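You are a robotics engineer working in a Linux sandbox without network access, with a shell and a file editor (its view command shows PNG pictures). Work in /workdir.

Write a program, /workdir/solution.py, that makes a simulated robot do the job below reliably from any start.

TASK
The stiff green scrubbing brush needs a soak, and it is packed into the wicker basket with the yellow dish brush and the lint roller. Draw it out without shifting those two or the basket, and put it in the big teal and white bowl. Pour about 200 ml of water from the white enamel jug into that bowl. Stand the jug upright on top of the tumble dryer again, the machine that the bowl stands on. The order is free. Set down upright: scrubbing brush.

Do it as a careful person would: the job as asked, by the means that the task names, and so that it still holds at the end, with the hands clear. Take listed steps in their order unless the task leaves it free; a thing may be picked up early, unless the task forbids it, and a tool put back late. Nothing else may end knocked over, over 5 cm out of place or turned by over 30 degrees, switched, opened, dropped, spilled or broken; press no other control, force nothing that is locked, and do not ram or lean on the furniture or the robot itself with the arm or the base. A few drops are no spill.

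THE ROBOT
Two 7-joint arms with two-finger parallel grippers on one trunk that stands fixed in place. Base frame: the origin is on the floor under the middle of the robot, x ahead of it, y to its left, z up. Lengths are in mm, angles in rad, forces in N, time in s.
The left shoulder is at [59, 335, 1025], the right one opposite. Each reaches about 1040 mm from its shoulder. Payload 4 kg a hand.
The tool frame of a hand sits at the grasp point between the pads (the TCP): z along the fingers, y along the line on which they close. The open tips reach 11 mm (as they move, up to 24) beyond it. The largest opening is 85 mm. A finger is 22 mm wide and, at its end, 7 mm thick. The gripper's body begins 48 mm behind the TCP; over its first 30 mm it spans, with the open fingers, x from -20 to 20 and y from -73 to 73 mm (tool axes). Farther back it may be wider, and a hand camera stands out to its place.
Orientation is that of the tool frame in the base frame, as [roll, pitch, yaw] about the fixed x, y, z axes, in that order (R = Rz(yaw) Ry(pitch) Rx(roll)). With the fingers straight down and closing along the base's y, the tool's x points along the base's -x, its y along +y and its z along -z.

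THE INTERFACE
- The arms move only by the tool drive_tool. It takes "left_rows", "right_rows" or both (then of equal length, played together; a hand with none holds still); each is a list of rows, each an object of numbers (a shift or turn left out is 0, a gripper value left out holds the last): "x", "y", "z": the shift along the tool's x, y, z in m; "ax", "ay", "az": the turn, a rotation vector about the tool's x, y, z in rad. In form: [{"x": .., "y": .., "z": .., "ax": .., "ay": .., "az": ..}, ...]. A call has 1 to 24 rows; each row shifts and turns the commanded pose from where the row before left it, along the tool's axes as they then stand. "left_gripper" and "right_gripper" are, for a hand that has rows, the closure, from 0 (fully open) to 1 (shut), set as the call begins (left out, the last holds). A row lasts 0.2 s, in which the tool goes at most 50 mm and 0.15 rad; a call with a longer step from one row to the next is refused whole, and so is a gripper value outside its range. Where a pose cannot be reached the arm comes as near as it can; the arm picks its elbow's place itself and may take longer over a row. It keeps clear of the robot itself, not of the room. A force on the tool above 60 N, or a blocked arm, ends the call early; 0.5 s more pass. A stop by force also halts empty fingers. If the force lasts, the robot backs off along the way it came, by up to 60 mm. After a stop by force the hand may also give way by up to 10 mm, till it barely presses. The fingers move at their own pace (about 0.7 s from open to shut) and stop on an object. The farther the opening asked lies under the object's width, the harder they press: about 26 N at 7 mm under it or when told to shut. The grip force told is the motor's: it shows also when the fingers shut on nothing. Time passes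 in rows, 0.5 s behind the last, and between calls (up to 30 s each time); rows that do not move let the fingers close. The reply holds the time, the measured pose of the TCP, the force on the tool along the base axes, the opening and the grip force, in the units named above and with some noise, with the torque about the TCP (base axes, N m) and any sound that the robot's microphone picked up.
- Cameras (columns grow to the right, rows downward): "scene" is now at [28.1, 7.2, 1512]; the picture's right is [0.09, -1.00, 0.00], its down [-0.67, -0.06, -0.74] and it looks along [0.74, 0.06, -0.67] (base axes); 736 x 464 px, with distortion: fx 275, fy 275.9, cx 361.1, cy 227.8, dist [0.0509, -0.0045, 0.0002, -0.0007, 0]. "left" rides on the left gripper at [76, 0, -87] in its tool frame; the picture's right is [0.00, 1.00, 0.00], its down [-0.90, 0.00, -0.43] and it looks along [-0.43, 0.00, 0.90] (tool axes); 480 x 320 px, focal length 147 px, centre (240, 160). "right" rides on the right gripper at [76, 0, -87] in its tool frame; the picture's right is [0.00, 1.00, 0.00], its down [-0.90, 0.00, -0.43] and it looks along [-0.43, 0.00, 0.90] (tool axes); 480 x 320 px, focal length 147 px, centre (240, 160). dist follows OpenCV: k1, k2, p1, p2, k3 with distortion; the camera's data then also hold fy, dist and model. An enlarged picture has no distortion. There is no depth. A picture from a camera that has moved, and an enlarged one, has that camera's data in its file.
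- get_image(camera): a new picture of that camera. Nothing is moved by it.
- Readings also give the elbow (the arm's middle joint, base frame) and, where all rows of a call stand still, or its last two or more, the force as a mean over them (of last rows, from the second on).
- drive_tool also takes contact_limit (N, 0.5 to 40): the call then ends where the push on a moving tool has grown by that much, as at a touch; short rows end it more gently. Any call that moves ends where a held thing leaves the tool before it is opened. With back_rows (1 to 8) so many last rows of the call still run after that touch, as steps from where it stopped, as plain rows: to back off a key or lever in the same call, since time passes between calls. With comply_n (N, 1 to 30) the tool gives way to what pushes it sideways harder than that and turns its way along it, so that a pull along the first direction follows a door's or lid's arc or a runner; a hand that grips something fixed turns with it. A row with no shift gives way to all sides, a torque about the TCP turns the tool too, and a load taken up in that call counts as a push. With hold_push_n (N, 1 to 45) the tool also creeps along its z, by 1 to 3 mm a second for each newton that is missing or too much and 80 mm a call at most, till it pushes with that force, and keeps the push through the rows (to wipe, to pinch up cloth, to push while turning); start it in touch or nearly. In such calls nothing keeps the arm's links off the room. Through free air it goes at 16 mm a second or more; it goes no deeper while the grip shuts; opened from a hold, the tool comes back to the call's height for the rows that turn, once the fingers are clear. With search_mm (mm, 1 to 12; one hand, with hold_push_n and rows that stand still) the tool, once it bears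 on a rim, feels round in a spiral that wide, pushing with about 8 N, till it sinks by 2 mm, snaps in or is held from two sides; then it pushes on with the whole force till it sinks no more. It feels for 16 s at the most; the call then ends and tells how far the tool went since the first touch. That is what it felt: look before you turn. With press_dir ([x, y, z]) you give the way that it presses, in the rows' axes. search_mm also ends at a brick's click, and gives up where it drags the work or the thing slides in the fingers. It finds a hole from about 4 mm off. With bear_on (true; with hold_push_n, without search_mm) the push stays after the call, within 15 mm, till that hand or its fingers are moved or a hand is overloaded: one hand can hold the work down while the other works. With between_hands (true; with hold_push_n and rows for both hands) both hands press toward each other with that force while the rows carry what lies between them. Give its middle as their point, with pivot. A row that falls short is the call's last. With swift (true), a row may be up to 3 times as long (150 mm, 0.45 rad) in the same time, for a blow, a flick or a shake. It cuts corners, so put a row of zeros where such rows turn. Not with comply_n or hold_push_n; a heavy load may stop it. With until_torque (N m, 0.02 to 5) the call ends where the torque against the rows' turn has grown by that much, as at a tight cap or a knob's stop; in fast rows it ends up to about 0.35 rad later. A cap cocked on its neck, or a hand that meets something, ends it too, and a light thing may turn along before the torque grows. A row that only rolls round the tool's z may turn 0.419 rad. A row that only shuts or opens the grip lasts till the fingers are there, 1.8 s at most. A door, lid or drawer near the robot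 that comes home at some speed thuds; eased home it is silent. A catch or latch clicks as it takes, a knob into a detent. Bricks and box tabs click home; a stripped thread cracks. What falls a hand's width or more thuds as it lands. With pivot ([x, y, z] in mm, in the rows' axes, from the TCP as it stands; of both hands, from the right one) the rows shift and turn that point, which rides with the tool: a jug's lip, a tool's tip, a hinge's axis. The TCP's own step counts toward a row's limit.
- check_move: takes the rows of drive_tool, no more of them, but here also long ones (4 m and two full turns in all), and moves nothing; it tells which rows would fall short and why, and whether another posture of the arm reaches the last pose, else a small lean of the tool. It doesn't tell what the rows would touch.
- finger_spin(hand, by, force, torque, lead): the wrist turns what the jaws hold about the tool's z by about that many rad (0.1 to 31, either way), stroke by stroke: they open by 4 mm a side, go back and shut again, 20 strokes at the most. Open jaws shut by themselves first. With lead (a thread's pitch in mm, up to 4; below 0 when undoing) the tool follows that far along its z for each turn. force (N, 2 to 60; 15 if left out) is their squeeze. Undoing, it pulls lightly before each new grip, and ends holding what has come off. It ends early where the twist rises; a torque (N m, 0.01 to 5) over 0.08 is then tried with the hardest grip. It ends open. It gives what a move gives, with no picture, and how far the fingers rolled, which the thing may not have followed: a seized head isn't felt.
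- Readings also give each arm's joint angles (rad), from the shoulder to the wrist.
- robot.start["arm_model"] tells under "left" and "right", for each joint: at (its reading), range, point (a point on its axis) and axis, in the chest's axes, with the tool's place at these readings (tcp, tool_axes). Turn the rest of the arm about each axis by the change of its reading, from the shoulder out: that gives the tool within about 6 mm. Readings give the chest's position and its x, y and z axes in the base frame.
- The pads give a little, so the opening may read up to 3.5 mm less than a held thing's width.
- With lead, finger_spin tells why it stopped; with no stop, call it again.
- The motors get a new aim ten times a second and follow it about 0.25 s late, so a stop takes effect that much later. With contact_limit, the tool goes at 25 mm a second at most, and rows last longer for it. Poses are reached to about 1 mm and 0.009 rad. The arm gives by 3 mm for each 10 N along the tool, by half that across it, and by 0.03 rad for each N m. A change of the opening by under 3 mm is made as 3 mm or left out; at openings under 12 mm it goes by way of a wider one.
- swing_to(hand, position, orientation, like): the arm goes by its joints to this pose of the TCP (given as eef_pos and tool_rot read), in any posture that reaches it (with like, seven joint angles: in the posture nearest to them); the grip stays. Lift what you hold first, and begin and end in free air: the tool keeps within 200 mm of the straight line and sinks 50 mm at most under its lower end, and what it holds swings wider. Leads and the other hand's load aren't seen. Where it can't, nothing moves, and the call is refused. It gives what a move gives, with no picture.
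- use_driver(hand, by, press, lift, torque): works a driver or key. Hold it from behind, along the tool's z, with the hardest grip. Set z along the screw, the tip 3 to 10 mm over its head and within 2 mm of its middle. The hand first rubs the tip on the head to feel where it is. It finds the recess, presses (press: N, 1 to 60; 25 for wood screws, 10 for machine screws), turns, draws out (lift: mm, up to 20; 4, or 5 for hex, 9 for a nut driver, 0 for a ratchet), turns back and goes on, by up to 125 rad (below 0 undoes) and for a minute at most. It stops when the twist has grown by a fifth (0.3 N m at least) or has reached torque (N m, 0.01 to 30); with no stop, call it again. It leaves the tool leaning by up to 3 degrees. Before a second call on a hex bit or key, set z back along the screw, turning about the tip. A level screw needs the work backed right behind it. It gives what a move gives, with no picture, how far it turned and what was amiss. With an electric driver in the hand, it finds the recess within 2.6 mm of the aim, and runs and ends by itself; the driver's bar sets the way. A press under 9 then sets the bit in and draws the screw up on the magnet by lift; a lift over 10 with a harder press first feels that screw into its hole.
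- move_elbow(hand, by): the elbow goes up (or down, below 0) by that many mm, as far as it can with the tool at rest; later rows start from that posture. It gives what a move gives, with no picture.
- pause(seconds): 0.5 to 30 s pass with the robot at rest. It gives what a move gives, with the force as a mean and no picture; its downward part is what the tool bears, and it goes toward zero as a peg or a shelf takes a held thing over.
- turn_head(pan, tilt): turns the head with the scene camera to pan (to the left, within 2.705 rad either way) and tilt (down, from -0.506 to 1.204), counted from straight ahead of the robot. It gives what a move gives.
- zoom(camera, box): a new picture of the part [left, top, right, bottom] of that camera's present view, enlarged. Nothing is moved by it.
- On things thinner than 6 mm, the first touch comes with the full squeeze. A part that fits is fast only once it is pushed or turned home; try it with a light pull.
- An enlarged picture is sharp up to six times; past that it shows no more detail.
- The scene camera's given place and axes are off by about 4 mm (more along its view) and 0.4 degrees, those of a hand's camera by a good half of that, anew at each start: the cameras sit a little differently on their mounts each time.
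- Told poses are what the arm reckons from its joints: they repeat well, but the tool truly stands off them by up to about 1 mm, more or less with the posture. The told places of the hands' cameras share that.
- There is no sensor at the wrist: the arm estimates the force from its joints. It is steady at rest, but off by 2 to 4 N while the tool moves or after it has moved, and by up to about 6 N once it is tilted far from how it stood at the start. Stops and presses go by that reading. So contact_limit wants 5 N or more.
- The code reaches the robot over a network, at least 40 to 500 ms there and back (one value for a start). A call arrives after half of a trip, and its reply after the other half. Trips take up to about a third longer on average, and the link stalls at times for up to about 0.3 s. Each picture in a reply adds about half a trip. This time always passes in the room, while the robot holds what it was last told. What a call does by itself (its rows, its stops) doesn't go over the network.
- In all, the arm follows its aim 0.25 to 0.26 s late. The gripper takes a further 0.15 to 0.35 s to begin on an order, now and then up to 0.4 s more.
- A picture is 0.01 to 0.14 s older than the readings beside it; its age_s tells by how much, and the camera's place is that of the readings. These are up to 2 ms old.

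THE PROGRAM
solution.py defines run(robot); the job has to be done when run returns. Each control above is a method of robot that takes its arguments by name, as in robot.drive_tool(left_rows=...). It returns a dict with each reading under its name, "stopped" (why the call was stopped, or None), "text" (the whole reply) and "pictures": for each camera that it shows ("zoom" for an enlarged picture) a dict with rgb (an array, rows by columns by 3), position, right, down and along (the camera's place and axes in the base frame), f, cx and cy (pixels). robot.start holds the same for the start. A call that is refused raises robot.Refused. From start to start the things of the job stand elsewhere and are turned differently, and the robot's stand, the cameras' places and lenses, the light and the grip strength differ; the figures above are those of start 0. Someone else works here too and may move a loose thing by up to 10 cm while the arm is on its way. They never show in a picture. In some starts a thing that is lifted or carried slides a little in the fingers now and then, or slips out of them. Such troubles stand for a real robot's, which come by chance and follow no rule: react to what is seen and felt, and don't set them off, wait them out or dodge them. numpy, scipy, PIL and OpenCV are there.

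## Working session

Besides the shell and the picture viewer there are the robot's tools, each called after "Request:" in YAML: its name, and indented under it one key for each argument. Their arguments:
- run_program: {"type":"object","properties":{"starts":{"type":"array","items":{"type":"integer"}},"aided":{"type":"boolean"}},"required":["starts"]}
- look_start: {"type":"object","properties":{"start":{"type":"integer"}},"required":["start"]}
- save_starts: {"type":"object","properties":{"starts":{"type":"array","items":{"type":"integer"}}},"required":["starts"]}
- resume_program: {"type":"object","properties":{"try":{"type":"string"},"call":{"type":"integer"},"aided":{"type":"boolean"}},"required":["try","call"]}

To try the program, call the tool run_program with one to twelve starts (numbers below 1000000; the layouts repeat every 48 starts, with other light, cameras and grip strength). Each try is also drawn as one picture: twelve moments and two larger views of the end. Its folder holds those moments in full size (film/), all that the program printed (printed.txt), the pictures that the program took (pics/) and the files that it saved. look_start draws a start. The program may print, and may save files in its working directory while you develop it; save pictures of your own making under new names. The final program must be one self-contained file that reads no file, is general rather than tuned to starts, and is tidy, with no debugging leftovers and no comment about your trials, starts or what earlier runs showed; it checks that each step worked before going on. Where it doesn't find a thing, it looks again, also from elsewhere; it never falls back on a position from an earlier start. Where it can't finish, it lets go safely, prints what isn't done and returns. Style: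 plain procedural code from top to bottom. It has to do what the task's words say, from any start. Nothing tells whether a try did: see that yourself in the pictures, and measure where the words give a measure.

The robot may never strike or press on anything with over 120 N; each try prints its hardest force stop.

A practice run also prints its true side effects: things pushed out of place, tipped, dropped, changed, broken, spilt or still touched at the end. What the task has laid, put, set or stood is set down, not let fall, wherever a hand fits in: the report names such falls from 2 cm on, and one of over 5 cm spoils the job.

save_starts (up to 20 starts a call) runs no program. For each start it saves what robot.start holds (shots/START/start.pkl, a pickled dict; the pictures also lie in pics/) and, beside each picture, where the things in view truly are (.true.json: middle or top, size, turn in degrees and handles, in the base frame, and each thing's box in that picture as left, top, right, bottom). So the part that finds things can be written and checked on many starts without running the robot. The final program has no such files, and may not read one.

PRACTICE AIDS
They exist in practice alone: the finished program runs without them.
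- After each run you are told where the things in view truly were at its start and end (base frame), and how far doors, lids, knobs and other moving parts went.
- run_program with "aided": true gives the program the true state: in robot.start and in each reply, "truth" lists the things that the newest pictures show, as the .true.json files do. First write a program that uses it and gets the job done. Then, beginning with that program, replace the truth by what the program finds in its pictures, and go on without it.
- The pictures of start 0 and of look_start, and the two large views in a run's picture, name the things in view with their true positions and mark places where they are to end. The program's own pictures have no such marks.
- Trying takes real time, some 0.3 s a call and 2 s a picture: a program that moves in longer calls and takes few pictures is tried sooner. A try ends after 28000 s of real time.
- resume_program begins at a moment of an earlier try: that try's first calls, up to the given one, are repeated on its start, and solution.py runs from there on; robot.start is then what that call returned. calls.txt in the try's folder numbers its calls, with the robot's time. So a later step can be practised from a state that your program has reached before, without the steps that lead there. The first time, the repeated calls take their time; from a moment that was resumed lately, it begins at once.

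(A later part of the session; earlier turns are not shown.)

Request:
run_program:
  starts: [48,50,51,52,53,54,58,59,61,66]
  aided: true

```text
start 48: the program ran to its end; ended at 233 s after 109 calls; force stops 0; side effects: none; picture: runs/017_start48/film.png
truly, at the start (base frame, mm): scrubbing brush middle [797.0, 143.0, 900.0], turned 0.0 degrees; teal mixing bowl middle [617.0, -179.0, 898.0], turned -67.0 degrees; enamel watering jug middle [879.0, -235.0, 925.0], turned 66.0 degrees; tumble dryer top top [795.0, -20.0, 850.0], turned -90.0 degrees; dish brush middle [800.0, 203.0, 878.0], turned 0.0 degrees; lint roller middle [800.0, 79.0, 884.0], turned 0.0 degrees; washing machine program dial middle [516.0, 625.0, 776.0], turned to 0.0 degrees (shut 0.0, open 315.0); orange hand towel middle [719.0, 618.0, 853.0], its own corners [[565.0, 833.0, 853.0], [567.0, 429.0, 854.0], [860.0, 414.0, 859.0], [860.0, 817.0, 857.0]], 100% lying open; tumble dryer start button middle [504.0, -275.0, 760.0], slid to -0.0 (shut 0.0, open 2.0); washing machine power button middle [524.0, 470.0, 760.0], slid to -0.0 (shut 0.0, open 2.0); tumble dryer power button middle [504.0, -170.0, 760.0], slid to -0.0 (shut 0.0, open 2.0)
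truly, at the end (base frame, mm): scrubbing brush middle [618.0, -180.0, 924.0], turned -43.0 degrees; teal mixing bowl middle [617.0, -179.0, 898.0], turned -67.0 degrees; enamel watering jug middle [871.0, -263.0, 925.0], turned -86.0 degrees; tumble dryer top top [795.0, -20.0, 850.0], turned -90.0 degrees; dish brush middle [800.0, 203.0, 878.0], turned 0.0 degrees; lint roller middle [800.0, 79.0, 884.0], turned 0.0 degrees; washing machine power button middle [524.0, 470.0, 760.0], slid to -0.0 (shut 0.0, open 2.0); washing machine program dial middle [516.0, 625.0, 776.0], turned to 0.0 degrees (shut 0.0, open 315.0); washing machine start button middle [524.0, 365.0, 760.0], slid to -0.0 (shut 0.0, open 2.0); orange hand towel middle [719.0, 618.0, 853.0], its own corners [[565.0, 833.0, 853.0], [567.0, 429.0, 854.0], [860.0, 414.0, 859.0], [860.0, 817.0, 857.0]], 100% lying open; tumble dryer start button middle [504.0, -275.0, 760.0], slid to -0.0 (shut 0.0, open 2.0)
truly, parts that move: washing machine program dial turns from 0 (shut) to 315 (open) degrees: 0 at the start, 0 to 0 on the way, 0 at the end; tumble dryer start button slides from 0 (shut) to 2 (open) mm: -0 at the start, -0 to -0 on the way, -0 at the end; washing machine power button slides from 0 (shut) to 2 (open) mm: -0 at the start, -0 to -0 on the way, -0 at the end; tumble dryer power button slides from 0 (shut) to 2 (open) mm: -0 at the start, -0 to -0 on the way, -0 at the end; washing machine start button slides from 0 (shut) to 2 (open) mm: -0 at the start, -0 to -0 on the way, -0 at the end; tumble dryer water tank slides from 0 (shut) to 200 (open) mm: 0 at the start, 0 to 0 on the way, 0 at the end; tumble dryer program dial turns from 0 (shut) to 315 (open) degrees: 0 at the start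, 0 to 0 on the way, 0 at the end
About 188 ml are poured, and the jug stands on the dryer.
The scrubbing brush stands in the bowl.

start 50: the program ran to its end; ended at 312 s after 122 calls; force stops 0; side effects: none; picture: runs/017_start50/film.png
truly, at the start (base frame, mm): scrubbing brush middle [747.0, 188.0, 900.0], turned 0.0 degrees; teal mixing bowl middle [641.0, -111.0, 898.0], turned -175.0 degrees; enamel watering jug middle [873.0, -176.0, 925.0], turned 125.0 degrees; tumble dryer top top [745.0, 30.0, 850.0], turned -90.0 degrees; dish brush middle [750.0, 248.0, 878.0], turned 0.0 degrees; lint roller middle [750.0, 124.0, 884.0], turned 0.0 degrees; washing machine power button middle [474.0, 520.0, 760.0], slid to -0.0 (shut 0.0, open 2.0); washing machine program dial middle [466.0, 675.0, 776.0], turned to 0.0 degrees (shut 0.0, open 315.0); washing machine start button middle [474.0, 415.0, 760.0], slid to -0.0 (shut 0.0, open 2.0)
truly, at the end (base frame, mm): scrubbing brush middle [641.0, -110.0, 924.0], turned -38.0 degrees; teal mixing bowl middle [641.0, -111.0, 898.0], turned -175.0 degrees; enamel watering jug middle [845.0, -206.0, 925.0], turned -89.0 degrees; tumble dryer top top [745.0, 30.0, 850.0], turned -90.0 degrees; dish brush middle [750.0, 248.0, 878.0], turned 0.0 degrees; lint roller middle [750.0, 124.0, 884.0], turned 0.0 degrees; washing machine power button middle [474.0, 520.0, 760.0], slid to -0.0 (shut 0.0, open 2.0); washing machine start button middle [474.0, 415.0, 760.0], slid to -0.0 (shut 0.0, open 2.0); orange hand towel middle [669.0, 668.0, 853.0], its own corners [[515.0, 883.0, 853.0], [517.0, 479.0, 854.0], [810.0, 464.0, 859.0], [810.0, 867.0, 857.0]], 100% lying open;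 washing machine program dial middle [466.0, 675.0, 776.0], turned to 0.0 degrees (shut 0.0, open 315.0); chest freezer lid middle [658.0, -730.0, 822.0], turned to -0.0 degrees (shut 0.0, open 80.0); tumble dryer start button middle [454.0, -225.0, 760.0], slid to -0.0 (shut 0.0, open 2.0)
truly, parts that move: washing machine power button slides from 0 (shut) to 2 (open) mm: -0 at the start, -0 to -0 on the way, -0 at the end; washing machine program dial turns from 0 (shut) to 315 (open) degrees: 0 at the start, 0 to 0 on the way, 0 at the end; washing machine start button slides from 0 (shut) to 2 (open) mm: -0 at the start, -0 to -0 on the way, -0 at the end; chest freezer lid turns from 0 (shut) to 80 (open) degrees: -0 at the start, -0 to -0 on the way, -0 at the end; tumble dryer start button slides from 0 (shut) to 2 (open) mm: -0 at the start, -0 to -0 on the way, -0 at the end; tumble dryer power button slides from 0 (shut) to 2 (open) mm: -0 at the start, -0 to -0 on the way, -0 at the end; tumble dryer water tank slides from 0 (shut) to 200 (open) mm: 0 at the start, 0 to 0 on the way, 0 at the end; tumble dryer program dial turns from 0 (shut) to 315 (open) degrees: 0 at the start, 0 to 0 on the way, 0 at the end
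About 186 ml are poured, and the jug stands on the dryer.
The scrubbing brush stands in the bowl.

start 51: the program ran to its end; ended at 232 s after 98 calls; force stops 0; side effects: none; picture: runs/017_start51/film.png
truly, at the start (base frame, mm): scrubbing brush middle [618.0, 80.0, 900.0], turned 0.0 degrees; teal mixing bowl middle [510.0, -197.0, 898.0], turned -163.0 degrees; enamel watering jug middle [856.0, -180.0, 925.0], turned -90.0 degrees; tumble dryer top top [695.0, -20.0, 850.0], turned -90.0 degrees; dish brush middle [621.0, 140.0, 878.0], turned 0.0 degrees; lint roller middle [621.0, 16.0, 884.0], turned 0.0 degrees; orange hand towel middle [619.0, 618.0, 853.0], its own corners [[465.0, 833.0, 853.0], [467.0, 429.0, 854.0], [760.0, 414.0, 859.0], [760.0, 817.0, 857.0]], 100% lying open; washing machine program dial middle [416.0, 625.0, 776.0], turned to 0.0 degrees (shut 0.0, open 315.0); washing machine power button middle [424.0, 470.0, 760.0], slid to -0.0 (shut 0.0, open 2.0); washing machine start button middle [424.0, 365.0, 760.0], slid to -0.0 (shut 0.0, open 2.0)
truly, at the end (base frame, mm): scrubbing brush middle [511.0, -197.0, 924.0], turned -50.0 degrees; teal mixing bowl middle [510.0, -197.0, 898.0], turned -163.0 degrees; enamel watering jug middle [854.0, -181.0, 925.0], turned -88.0 degrees; tumble dryer top top [695.0, -20.0, 850.0], turned -90.0 degrees; dish brush middle [621.0, 140.0, 878.0], turned 0.0 degrees; lint roller middle [621.0, 16.0, 884.0], turned 0.0 degrees; orange hand towel middle [619.0, 618.0, 853.0], its own corners [[465.0, 833.0, 853.0], [467.0, 429.0, 854.0], [760.0, 414.0, 859.0], [760.0, 817.0, 857.0]], 100% lying open; washing machine power button middle [424.0, 470.0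, 760.0], slid to -0.0 (shut 0.0, open 2.0); washing machine program dial middle [416.0, 625.0, 776.0], turned to 0.0 degrees (shut 0.0, open 315.0); washing machine start button middle [424.0, 365.0, 760.0], slid to -0.0 (shut 0.0, open 2.0); tumble dryer start button middle [404.0, -275.0, 760.0], slid to -0.0 (shut 0.0, open 2.0)
truly, parts that move: washing machine program dial turns from 0 (shut) to 315 (open) degrees: 0 at the start, 0 to 0 on the way, 0 at the end; washing machine power button slides from 0 (shut) to 2 (open) mm: -0 at the start, -0 to -0 on the way, -0 at the end; washing machine start button slides from 0 (shut) to 2 (open) mm: -0 at the start, -0 to -0 on the way, -0 at the end; tumble dryer start button slides from 0 (shut) to 2 (open) mm: -0 at the start, -0 to -0 on the way, -0 at the end; tumble dryer power button slides from 0 (shut) to 2 (open) mm: -0 at the start, -0 to -0 on the way, -0 at the end; tumble dryer water tank slides from 0 (shut) to 200 (open) mm: 0 at the start, 0 to 0 on the way, 0 at the end; tumble dryer program dial turns from 0 (shut) to 315 (open) degrees: 0 at the start, 0 to 0 on the way, 0 at the end
About 192 ml are poured, and the jug stands on the dryer.
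Starting over with the brush: the left hand did not get through: stopped in row 11 (left hand): the held thing left the tool; the commanded pose is now the measured one.
The scrubbing brush stands in the bowl.

start 52: the program ran to its end; ended at 249 s after 120 calls; force stops 0; side effects: none; picture: runs/017_start52/film.png
truly, at the start (base frame, mm): scrubbing brush middle [721.0, 180.0, 900.0], turned 0.0 degrees; teal mixing bowl middle [594.0, -90.0, 898.0], turned -90.0 degrees; enamel watering jug middle [866.0, -114.0, 925.0], turned 61.0 degrees; tumble dryer top top [795.0, 80.0, 850.0], turned -90.0 degrees; dish brush middle [724.0, 240.0, 878.0], turned 0.0 degrees; lint roller middle [724.0, 116.0, 884.0], turned 0.0 degrees; washing machine power button middle [524.0, 570.0, 760.0], slid to -0.0 (shut 0.0, open 2.0); washing machine start button middle [524.0, 465.0, 760.0], slid to -0.0 (shut 0.0, open 2.0)
truly, at the end (base frame, mm): scrubbing brush middle [595.0, -90.0, 924.0], turned -38.0 degrees; teal mixing bowl middle [594.0, -90.0, 898.0], turned -90.0 degrees; enamel watering jug middle [857.0, -139.0, 925.0], turned -83.0 degrees; tumble dryer top top [795.0, 80.0, 850.0], turned -90.0 degrees; dish brush middle [724.0, 240.0, 878.0], turned 0.0 degrees; lint roller middle [724.0, 116.0, 884.0], turned 0.0 degrees; washing machine start button middle [524.0, 465.0, 760.0], slid to -0.0 (shut 0.0, open 2.0); washing machine power button middle [524.0, 570.0, 760.0], slid to -0.0 (shut 0.0, open 2.0); washing machine program dial middle [516.0, 725.0, 776.0], turned to 0.0 degrees (shut 0.0, open 315.0); tumble dryer water tank middle [578.0, 268.0, 768.0], slid to 0.0 (shut 0.0, open 200.0); chest freezer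 lid middle [708.0, -680.0, 822.0], turned to -0.0 degrees (shut 0.0, open 80.0); orange hand towel middle [719.0, 718.0, 853.0], its own corners [[565.0, 933.0, 853.0], [567.0, 529.0, 854.0], [860.0, 514.0, 859.0], [860.0, 917.0, 857.0]], 100% lying open
truly, parts that move: washing machine power button slides from 0 (shut) to 2 (open) mm: -0 at the start, -0 to -0 on the way, -0 at the end; washing machine start button slides from 0 (shut) to 2 (open) mm: -0 at the start, -0 to -0 on the way, -0 at the end; washing machine program dial turns from 0 (shut) to 315 (open) degrees: 0 at the start, 0 to 0 on the way, 0 at the end; tumble dryer water tank slides from 0 (shut) to 200 (open) mm: 0 at the start, 0 to 0 on the way, 0 at the end; chest freezer lid turns from 0 (shut) to 80 (open) degrees: -0 at the start, -0 to -0 on the way, -0 at the end; tumble dryer start button slides from 0 (shut) to 2 (open) mm: -0 at the start, -0 to -0 on the way, -0 at the end; tumble dryer power button slides from 0 (shut) to 2 (open) mm: -0 at the start, -0 to -0 on the way, -0 at the end; tumble dryer program dial turns from 0 (shut) to 315 (open) degrees: 0 at the start, 0 to 0 on the way, 0 at the end
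About 196 ml are poured, and the jug stands on the dryer.
Starting over with the brush: the left hand did not get through: stopped in row 6 (left hand): the held thing left the tool; the commanded pose is now the measured one.
The scrubbing brush stands in the bowl.

start 53: the program ran to its end; ended at 240 s after 113 calls; force stops 0; side effects: none; picture: runs/017_start53/film.png
truly, at the start (base frame, mm): scrubbing brush middle [765.0, 180.0, 900.0], turned 0.0 degrees; teal mixing bowl middle [601.0, -73.0, 898.0], turned -88.0 degrees; enamel watering jug middle [837.0, -73.0, 925.0], turned 97.0 degrees; tumble dryer top top [795.0, 80.0, 850.0], turned -90.0 degrees; dish brush middle [768.0, 240.0, 878.0], turned 0.0 degrees; lint roller middle [768.0, 116.0, 884.0], turned 0.0 degrees; tumble dryer start button middle [504.0, -175.0, 760.0], slid to -0.0 (shut 0.0, open 2.0); tumble dryer power button middle [504.0, -70.0, 760.0], slid to -0.0 (shut 0.0, open 2.0)
truly, at the end (base frame, mm): scrubbing brush middle [601.0, -72.0, 924.0], turned -37.0 degrees; teal mixing bowl middle [601.0, -73.0, 898.0], turned -88.0 degrees; enamel watering jug middle [839.0, -101.0, 925.0], turned -70.0 degrees; tumble dryer top top [795.0, 80.0, 850.0], turned -90.0 degrees; dish brush middle [768.0, 240.0, 878.0], turned 0.0 degrees; lint roller middle [768.0, 116.0, 884.0], turned 0.0 degrees; washing machine start button middle [524.0, 465.0, 760.0], slid to -0.0 (shut 0.0, open 2.0); washing machine power button middle [524.0, 570.0, 760.0], slid to -0.0 (shut 0.0, open 2.0); washing machine program dial middle [516.0, 725.0, 776.0], turned to 0.0 degrees (shut 0.0, open 315.0); tumble dryer water tank middle [578.0, 268.0, 768.0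], slid to 0.0 (shut 0.0, open 200.0); chest freezer lid middle [708.0, -680.0, 822.0], turned to -0.0 degrees (shut 0.0, open 80.0); orange hand towel middle [719.0, 718.0, 853.0], its own corners [[565.0, 933.0, 853.0], [567.0, 529.0, 854.0], [860.0, 514.0, 859.0], [859.0, 917.0, 857.0]], 100% lying open
truly, parts that move: tumble dryer start button slides from 0 (shut) to 2 (open) mm: -0 at the start, -0 to -0 on the way, -0 at the end; tumble dryer power button slides from 0 (shut) to 2 (open) mm: -0 at the start, -0 to -0 on the way, -0 at the end; washing machine start button slides from 0 (shut) to 2 (open) mm: -0 at the start, -0 to -0 on the way, -0 at the end; washing machine power button slides from 0 (shut) to 2 (open) mm: -0 at the start, -0 to -0 on the way, -0 at the end; washing machine program dial turns from 0 (shut) to 315 (open) degrees: 0 at the start, 0 to 0 on the way, 0 at the end; tumble dryer water tank slides from 0 (shut) to 200 (open) mm: 0 at the start, 0 to 0 on the way, 0 at the end; chest freezer lid turns from 0 (shut) to 80 (open) degrees: -0 at the start, -0 to -0 on the way, -0 at the end; tumble dryer program dial turns from 0 (shut) to 315 (open) degrees: 0 at the start, 0 to 0 on the way, 0 at the end
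About 194 ml are poured, and the jug stands on the dryer.
The scrubbing brush stands in the bowl.

start 54: the program ran to its end; ended at 343 s after 140 calls; force stops 0; side effects: none; picture: runs/017_start54/film.png
truly, at the start (base frame, mm): scrubbing brush middle [697.0, 235.0, 900.0], turned 0.0 degrees; teal mixing bowl middle [536.0, -160.0, 898.0], turned -27.0 degrees; enamel watering jug middle [915.0, -82.0, 925.0], turned 30.0 degrees; tumble dryer top top [695.0, 30.0, 850.0], turned -90.0 degrees; dish brush middle [700.0, 295.0, 878.0], turned 0.0 degrees; lint roller middle [700.0, 171.0, 884.0], turned 0.0 degrees; washing machine power button middle [424.0, 520.0, 760.0], slid to -0.0 (shut 0.0, open 2.0); washing machine program dial middle [416.0, 675.0, 776.0], turned to 0.0 degrees (shut 0.0, open 315.0); washing machine start button middle [424.0, 415.0, 760.0], slid to -0.0 (shut 0.0, open 2.0); orange hand towel middle [619.0, 668.0, 853.0], its own corners [[465.0, 883.0, 853.0], [467.0, 479.0, 854.0], [760.0, 464.0, 859.0], [760.0, 867.0, 857.0]], 100% lying open
truly, at the end (base frame, mm): scrubbing brush middle [535.0, -161.0, 924.0], turned -46.0 degrees; teal mixing bowl middle [536.0, -160.0, 898.0], turned -27.0 degrees; enamel watering jug middle [825.0, -106.0, 925.0], turned -83.0 degrees; tumble dryer top top [695.0, 30.0, 850.0], turned -90.0 degrees; dish brush middle [700.0, 295.0, 878.0], turned 0.0 degrees; lint roller middle [700.0, 171.0, 884.0], turned 0.0 degrees; orange hand towel middle [619.0, 668.0, 853.0], its own corners [[465.0, 883.0, 853.0], [467.0, 479.0, 854.0], [760.0, 464.0, 859.0], [760.0, 867.0, 857.0]], 100% lying open; washing machine power button middle [424.0, 520.0,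 760.0], slid to -0.0 (shut 0.0, open 2.0); washing machine start button middle [424.0, 415.0, 760.0], slid to -0.0 (shut 0.0, open 2.0); washing machine program dial middle [416.0, 675.0, 776.0], turned to 0.0 degrees (shut 0.0, open 315.0); wicker basket middle [700.0, 235.0, 915.0], turned 0.0 degrees; chest freezer lid middle [608.0, -730.0, 822.0], turned to -0.0 degrees (shut 0.0, open 80.0); tumble dryer water tank middle [478.0, 218.0, 768.0], slid to 0.0 (shut 0.0, open 200.0)
truly, parts that move: washing machine power button slides from 0 (shut) to 2 (open) mm: -0 at the start, -0 to -0 on the way, -0 at the end; washing machine program dial turns from 0 (shut) to 315 (open) degrees: 0 at the start, 0 to 0 on the way, 0 at the end; washing machine start button slides from 0 (shut) to 2 (open) mm: -0 at the start, -0 to -0 on the way, -0 at the end; tumble dryer water tank slides from 0 (shut) to 200 (open) mm: 0 at the start, 0 to 0 on the way, 0 at the end; chest freezer lid turns from 0 (shut) to 80 (open) degrees: -0 at the start, -0 to -0 on the way, -0 at the end; tumble dryer start button slides from 0 (shut) to 2 (open) mm: -0 at the start, -0 to -0 on the way, -0 at the end; tumble dryer power button slides from 0 (shut) to 2 (open) mm: -0 at the start, -0 to -0 on the way, -0 at the end; tumble dryer program dial turns from 0 (shut) to 315 (open) degrees: 0 at the start, 0 to 0 on the way, 0 at the end
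About 197 ml are poured, and the jug stands on the dryer.
The scrubbing brush stands in the bowl.

start 58: the program ran to its end; ended at 222 s after 104 calls; force stops 0; side effects: none; picture: runs/017_start58/film.png
truly, at the start (base frame, mm): scrubbing brush middle [747.0, 220.0, 900.0], turned 0.0 degrees; teal mixing bowl middle [630.0, -116.0, 898.0], turned -106.0 degrees; enamel watering jug middle [871.0, -33.0, 925.0], turned -136.0 degrees; tumble dryer top top [745.0, 80.0, 850.0], turned -90.0 degrees; dish brush middle [750.0, 280.0, 878.0], turned 0.0 degrees; lint roller middle [750.0, 156.0, 884.0], turned 0.0 degrees; tumble dryer start button middle [454.0, -175.0, 760.0], slid to -0.0 (shut 0.0, open 2.0); tumble dryer power button middle [454.0, -70.0, 760.0], slid to -0.0 (shut 0.0, open 2.0)
truly, at the end (base frame, mm): scrubbing brush middle [630.0, -116.0, 924.0], turned -38.0 degrees; teal mixing bowl middle [630.0, -116.0, 898.0], turned -106.0 degrees; enamel watering jug middle [807.0, -37.0, 925.0], turned -76.0 degrees; tumble dryer top top [745.0, 80.0, 850.0], turned -90.0 degrees; dish brush middle [750.0, 280.0, 878.0], turned 0.0 degrees; lint roller middle [750.0, 156.0, 884.0], turned 0.0 degrees; washing machine start button middle [474.0, 465.0, 760.0], slid to -0.0 (shut 0.0, open 2.0); washing machine power button middle [474.0, 570.0, 760.0], slid to -0.0 (shut 0.0, open 2.0); orange hand towel middle [669.0, 718.0, 853.0], its own corners [[515.0, 933.0, 853.0], [517.0, 529.0, 854.0], [810.0, 514.0, 859.0], [809.0, 917.0, 857.0]], 100% lying open; chest freezer lid middle [658.0, -680.0, 822.0], turned to -0.0 degrees (shut 0.0, open 80.0); tumble dryer water tank middle [528.0, 268.0, 768.0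], slid to 0.0 (shut 0.0, open 200.0); washing machine program dial middle [466.0, 725.0, 776.0], turned to 0.0 degrees (shut 0.0, open 315.0); wicker basket middle [750.0, 220.0, 915.0], turned 0.0 degrees
truly, parts that move: tumble dryer start button slides from 0 (shut) to 2 (open) mm: -0 at the start, -0 to -0 on the way, -0 at the end; tumble dryer power button slides from 0 (shut) to 2 (open) mm: -0 at the start, -0 to -0 on the way, -0 at the end; washing machine start button slides from 0 (shut) to 2 (open) mm: -0 at the start, -0 to -0 on the way, -0 at the end; washing machine power button slides from 0 (shut) to 2 (open) mm: -0 at the start, -0 to -0 on the way, -0 at the end; tumble dryer water tank slides from 0 (shut) to 200 (open) mm: 0 at the start, 0 to 0 on the way, 0 at the end; washing machine program dial turns from 0 (shut) to 315 (open) degrees: 0 at the start, 0 to 0 on the way, 0 at the end; chest freezer lid turns from 0 (shut) to 80 (open) degrees: -0 at the start, -0 to -0 on the way, -0 at the end; tumble dryer program dial turns from 0 (shut) to 315 (open) degrees: 0 at the start, 0 to 0 on the way, 0 at the end
About 202 ml are poured, and the jug stands on the dryer.
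The scrubbing brush stands in the bowl.

start 59: the program ran to its end; ended at 278 s after 119 calls; force stops 0; side effects: none; picture: runs/017_start59/film.png
truly, at the start (base frame, mm): scrubbing brush middle [697.0, 276.0, 900.0], turned 0.0 degrees; teal mixing bowl middle [615.0, -65.0, 898.0], turned -80.0 degrees; enamel watering jug middle [881.0, -28.0, 925.0], turned 67.0 degrees; tumble dryer top top [695.0, 80.0, 850.0], turned -90.0 degrees; dish brush middle [700.0, 336.0, 878.0], turned 0.0 degrees; lint roller middle [700.0, 212.0, 884.0], turned 0.0 degrees; tumble dryer start button middle [404.0, -175.0, 760.0], slid to -0.0 (shut 0.0, open 2.0); tumble dryer power button middle [404.0, -70.0, 760.0], slid to -0.0 (shut 0.0, open 2.0); washing machine power button middle [424.0, 570.0, 760.0], slid to -0.0 (shut 0.0, open 2.0); washing machine program dial middle [416.0, 725.0, 776.0], turned to 0.0 degrees (shut 0.0, open 315.0); washing machine start button middle [424.0, 465.0, 760.0], slid to -0.0 (shut 0.0, open 2.0); tumble dryer program dial middle [396.0, 85.0, 776.0], turned to 0.0 degrees (shut 0.0, open 315.0)
truly, at the end (base frame, mm): scrubbing brush middle [614.0, -65.0, 923.0], turned -36.0 degrees; teal mixing bowl middle [615.0, -65.0, 898.0], turned -80.0 degrees; enamel watering jug middle [804.0, -56.0, 925.0], turned -68.0 degrees; tumble dryer top top [695.0, 80.0, 850.0], turned -90.0 degrees; dish brush middle [700.0, 336.0, 878.0], turned 0.0 degrees; lint roller middle [700.0, 212.0, 884.0], turned 0.0 degrees; washing machine start button middle [424.0, 465.0, 760.0], slid to -0.0 (shut 0.0, open 2.0); washing machine power button middle [424.0, 570.0, 760.0], slid to -0.0 (shut 0.0, open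 2.0); wicker basket middle [700.0, 276.0, 915.0], turned 0.0 degrees; chest freezer lid middle [608.0, -680.0, 822.0], turned to -0.0 degrees (shut 0.0, open 80.0); orange hand towel middle [619.0, 718.0, 853.0], its own corners [[465.0, 933.0, 853.0], [467.0, 529.0, 854.0], [760.0, 514.0, 859.0], [760.0, 917.0, 857.0]], 100% lying open; tumble dryer water tank middle [478.0, 268.0, 768.0], slid to 0.0 (shut 0.0, open 200.0); green wash cloth middle [702.0, -702.0, 853.0], its own corners [[554.0, -551.0, 853.0], [549.0, -832.0, 855.0], [835.0, -845.0, 853.0], [839.0, -563.0, 856.0]], 100% lying open; washing machine program dial middle [416.0, 725.0, 776.0], turned to 0.0 degrees (shut 0.0, open 315.0)
truly, parts that move: tumble dryer start button slides from 0 (shut) to 2 (open) mm: -0 at the start, -0 to -0 on the way, -0 at the end; tumble dryer power button slides from 0 (shut) to 2 (open) mm: -0 at the start, -0 to -0 on the way, -0 at the end; washing machine power button slides from 0 (shut) to 2 (open) mm: -0 at the start, -0 to -0 on the way, -0 at the end; washing machine program dial turns from 0 (shut) to 315 (open) degrees: 0 at the start, 0 to 0 on the way, 0 at the end; washing machine start button slides from 0 (shut) to 2 (open) mm: -0 at the start, -0 to -0 on the way, -0 at the end; tumble dryer program dial turns from 0 (shut) to 315 (open) degrees: 0 at the start, 0 to 0 on the way, 0 at the end; tumble dryer water tank slides from 0 (shut) to 200 (open) mm: 0 at the start, 0 to 0 on the way, 0 at the end; chest freezer lid turns from 0 (shut) to 80 (open) degrees: -0 at the start, -0 to -0 on the way, -0 at the end
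About 194 ml are poured, and the jug stands on the dryer.
The scrubbing brush stands in the bowl.

start 61: the program ran to its end; ended at 405 s after 143 calls; force stops 0; side effects: none; picture: runs/017_start61/film.png
truly, at the start (base frame, mm): scrubbing brush middle [747.0, 136.0, 900.0], turned 0.0 degrees; teal mixing bowl middle [571.0, -188.0, 898.0], turned 73.0 degrees; enamel watering jug middle [961.0, -123.0, 925.0], turned 91.0 degrees; tumble dryer top top [745.0, -20.0, 850.0], turned -90.0 degrees; dish brush middle [750.0, 196.0, 878.0], turned 0.0 degrees; lint roller middle [750.0, 72.0, 884.0], turned 0.0 degrees; tumble dryer start button middle [454.0, -275.0, 760.0], slid to -0.0 (shut 0.0, open 2.0); tumble dryer power button middle [454.0, -170.0, 760.0], slid to -0.0 (shut 0.0, open 2.0); washing machine program dial middle [466.0, 625.0, 776.0], turned to 0.0 degrees (shut 0.0, open 315.0); tumble dryer program dial middle [446.0, -15.0, 776.0], turned to 0.0 degrees (shut 0.0, open 315.0); washing machine power button middle [474.0, 470.0, 760.0], slid to -0.0 (shut 0.0, open 2.0)
truly, at the end (base frame, mm): scrubbing brush middle [572.0, -189.0, 923.0], turned -46.0 degrees; teal mixing bowl middle [571.0, -188.0, 898.0], turned 73.0 degrees; enamel watering jug middle [840.0, -145.0, 925.0], turned -99.0 degrees; tumble dryer top top [745.0, -20.0, 850.0], turned -90.0 degrees; dish brush middle [750.0, 196.0, 878.0], turned 0.0 degrees; lint roller middle [750.0, 72.0, 884.0], turned 0.0 degrees; orange hand towel middle [669.0, 618.0, 853.0], its own corners [[515.0, 833.0, 853.0], [517.0, 429.0, 854.0], [810.0, 414.0, 859.0], [809.0, 817.0, 857.0]], 100% lying open; washing machine power button middle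 [474.0, 470.0, 760.0], slid to -0.0 (shut 0.0, open 2.0); washing machine program dial middle [466.0, 625.0, 776.0], turned to 0.0 degrees (shut 0.0, open 315.0); washing machine start button middle [474.0, 365.0, 760.0], slid to -0.0 (shut 0.0, open 2.0); tumble dryer start button middle [454.0, -275.0, 760.0], slid to -0.0 (shut 0.0, open 2.0)
truly, parts that move: tumble dryer start button slides from 0 (shut) to 2 (open) mm: -0 at the start, -0 to -0 on the way, -0 at the end; tumble dryer power button slides from 0 (shut) to 2 (open) mm: -0 at the start, -0 to -0 on the way, -0 at the end; washing machine program dial turns from 0 (shut) to 315 (open) degrees: 0 at the start, 0 to 0 on the way, 0 at the end; tumble dryer program dial turns from 0 (shut) to 315 (open) degrees: 0 at the start, 0 to 0 on the way, 0 at the end; washing machine power button slides from 0 (shut) to 2 (open) mm: -0 at the start, -0 to -0 on the way, -0 at the end; washing machine start button slides from 0 (shut) to 2 (open) mm: -0 at the start, -0 to -0 on the way, -0 at the end; tumble dryer water tank slides from 0 (shut) to 200 (open) mm: 0 at the start, 0 to 0 on the way, 0 at the end
About 210 ml are poured, and the jug stands on the dryer.
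The scrubbing brush stands in the bowl.

start 66: the program ran to its end; ended at 263 s after 107 calls; force stops 0; side effects: none; picture: runs/017_start66/film.png
truly, at the start (base frame, mm): scrubbing brush middle [696.0, 180.0, 900.0], turned 0.0 degrees; teal mixing bowl middle [602.0, -103.0, 898.0], turned -2.0 degrees; enamel watering jug middle [857.0, -55.0, 925.0], turned 172.0 degrees; dish brush middle [699.0, 240.0, 878.0], turned 0.0 degrees; lint roller middle [699.0, 116.0, 884.0], turned 0.0 degrees; tumble dryer start button middle [454.0, -175.0, 760.0], slid to -0.0 (shut 0.0, open 2.0); tumble dryer power button middle [454.0, -70.0, 760.0], slid to -0.0 (shut 0.0, open 2.0)
truly, at the end (base frame, mm): scrubbing brush middle [602.0, -102.0, 924.0], turned -39.0 degrees; teal mixing bowl middle [602.0, -103.0, 898.0], turned -2.0 degrees; enamel watering jug middle [804.0, -73.0, 925.0], turned -107.0 degrees; tumble dryer top top [745.0, 80.0, 850.0], turned -90.0 degrees; dish brush middle [699.0, 240.0, 878.0], turned 0.0 degrees; lint roller middle [699.0, 116.0, 884.0], turned 0.0 degrees; washing machine start button middle [474.0, 465.0, 760.0], slid to -0.0 (shut 0.0, open 2.0); washing machine power button middle [474.0, 570.0, 760.0], slid to -0.0 (shut 0.0, open 2.0); chest freezer lid middle [658.0, -680.0, 822.0], turned to -0.0 degrees (shut 0.0, open 80.0); orange hand towel middle [669.0, 718.0, 853.0], its own corners [[515.0, 933.0, 853.0], [517.0, 529.0, 854.0], [810.0, 514.0, 859.0], [809.0, 917.0, 857.0]], 100% lying open; tumble dryer water tank middle [528.0, 268.0, 768.0], slid to 0.0 (shut 0.0, open 200.0); washing machine program dial middle [466.0, 725.0, 776.0], turned to 0.0 degrees (shut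 0.0, open 315.0); wicker basket middle [699.0, 180.0, 915.0], turned 0.0 degrees
truly, parts that move: tumble dryer start button slides from 0 (shut) to 2 (open) mm: -0 at the start, -0 to -0 on the way, -0 at the end; tumble dryer power button slides from 0 (shut) to 2 (open) mm: -0 at the start, -0 to -0 on the way, -0 at the end; tumble dryer water tank slides from 0 (shut) to 200 (open) mm: 0 at the start, 0 to 0 on the way, 0 at the end; washing machine program dial turns from 0 (shut) to 315 (open) degrees: 0 at the start, 0 to 0 on the way, 0 at the end; chest freezer lid turns from 0 (shut) to 80 (open) degrees: -0 at the start, -0 to -0 on the way, -0 at the end; washing machine start button slides from 0 (shut) to 2 (open) mm: -0 at the start, -0 to -0 on the way, -0 at the end; washing machine power button slides from 0 (shut) to 2 (open) mm: -0 at the start, -0 to -0 on the way, -0 at the end; tumble dryer program dial turns from 0 (shut) to 315 (open) degrees: 0 at the start, 0 to 0 on the way, 0 at the end
About 210 ml are poured, and the jug stands on the dryer.
The scrubbing brush stands in the bowl.
```

```bash
cd /workdir && python tools/rep.py '017*' | cut -c1-200 | head -80
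```

```text
017_start48 | W 513/50 518/49 518/50 330/43 | pool 194/69 | turns 58/18 -57/18 | jug n10 s57.5 e1 | held n7 s191 e2 | brush n5 s0.9 e3 | bowl n5 s0.71 e2 | slip [ 2.7 -2.2 -5.5] [-8.4 -1.2 -7. ] | cam
017_start50 | W 508/49 507/49 510/50 510/49 324/44 | pool 185/67 | turns -60/19 50/15 -30/25 | jug n12 s29.9 e2 | held n7 s146 e2 | brush n5 s0.9 e2 | bowl n5 s0.65 e5 | slip [ 2.5 3.7 -6.8] [-7.9 -1.
017_start51 | W 580/47 389/39 | pool 193/64 | turns  | jug n6 s68.8 e1 | held n7 s151 e2 | brush n9 s0.71 e3 | bowl n5 s0.66 e8 | slip [ 1.5 6.6 -6. ] [-6.2 -1.5 4.3] | cam lr
       172.0    move_brush l [ 613.   80. 1076.] err 13.5 0.004 F   stopped in row 11 (left hand): the held thing left the tool; the commanded pose is now t
017_start52 | W 513/48 512/50 512/49 316/42 | pool 200/72 | turns 40/14 -62/19 | jug n10 s45.9 e1 | held n7 s155 e1 | brush n9 s0.77 e2 | bowl n5 s0.71 e2 | slip [ 1.3 3.8 -0.9] [ 0.2 -0.6 2.6] | cam 
       200.6    move_brush l [ 716.  180. 1002.] err 88.1 0.002 F   stopped in row 6 (left hand): the held thing left the tool; the commanded pose is now th
017_start53 | W 505/50 500/44 505/49 500/46 306/41 | pool 204/73 | turns 40/12 -45/14 -45/14 | jug n12 s35.5 e18 | held n7 s132 e1 | brush n5 s0.9 e2 | bowl n5 s0.68 e2 | slip [ 1.7 2.9 -2. ] [ 0.1 -0
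017_start54 | W 462/48 466/48 466/49 467/48 467/50 270/32 | pool 200/76 | turns -56/19 62/19 62/19 -75/49 | jug n14 s27.5 e18 | held n7 s157 e1 | brush n5 s0.9 e3 | bowl n5 s0.69 e3 | slip [ 2. 2.2 -1
017_start58 | W 422/47 428/47 429/48 227/26 | pool 209/49 | turns 47/14 -75/49 | jug n10 s41.7 e3 | held n7 s152 e3 | brush n5 s0.87 e2 | bowl n5 s0.71 e3 | slip [ 2.2 4.2 -1.4] [ 0.2 -0.5 2.3] | cam 
017_start59 | W 474/50 477/49 476/50 476/49 283/45 | pool 197/71 | turns 45/16 -56/17 -75/49 | jug n12 s42.9 e3 | held n7 s159 e2 | brush n5 s0.74 e2 | bowl n5 s0.68 e2 | slip [ 1.7 1.7 -1.1] [-0. -0.
017_start61 | W 420/47 420/48 417/46 419/46 419/48 418/47 208/27 | pool 204/70 | turns -39/14 53/16 40/12 -75/49 -45/37 | jug n16 s26 e5 | held n7 s133 e1 | brush n5 s0.87 e2 | bowl n5 s0.7 e2 | slip 
017_start66 | W 452/50 452/50 450/49 241/32 | pool 217/71 | turns -56/19 -60/37 | jug n10 s42.3 e3 | held n7 s125 e1 | brush n5 s0.74 e1 | bowl n5 s0.66 e5 | slip [ 0.9 6.5 -0.5] [ 0.3 -0.4 4.3] | cam
```

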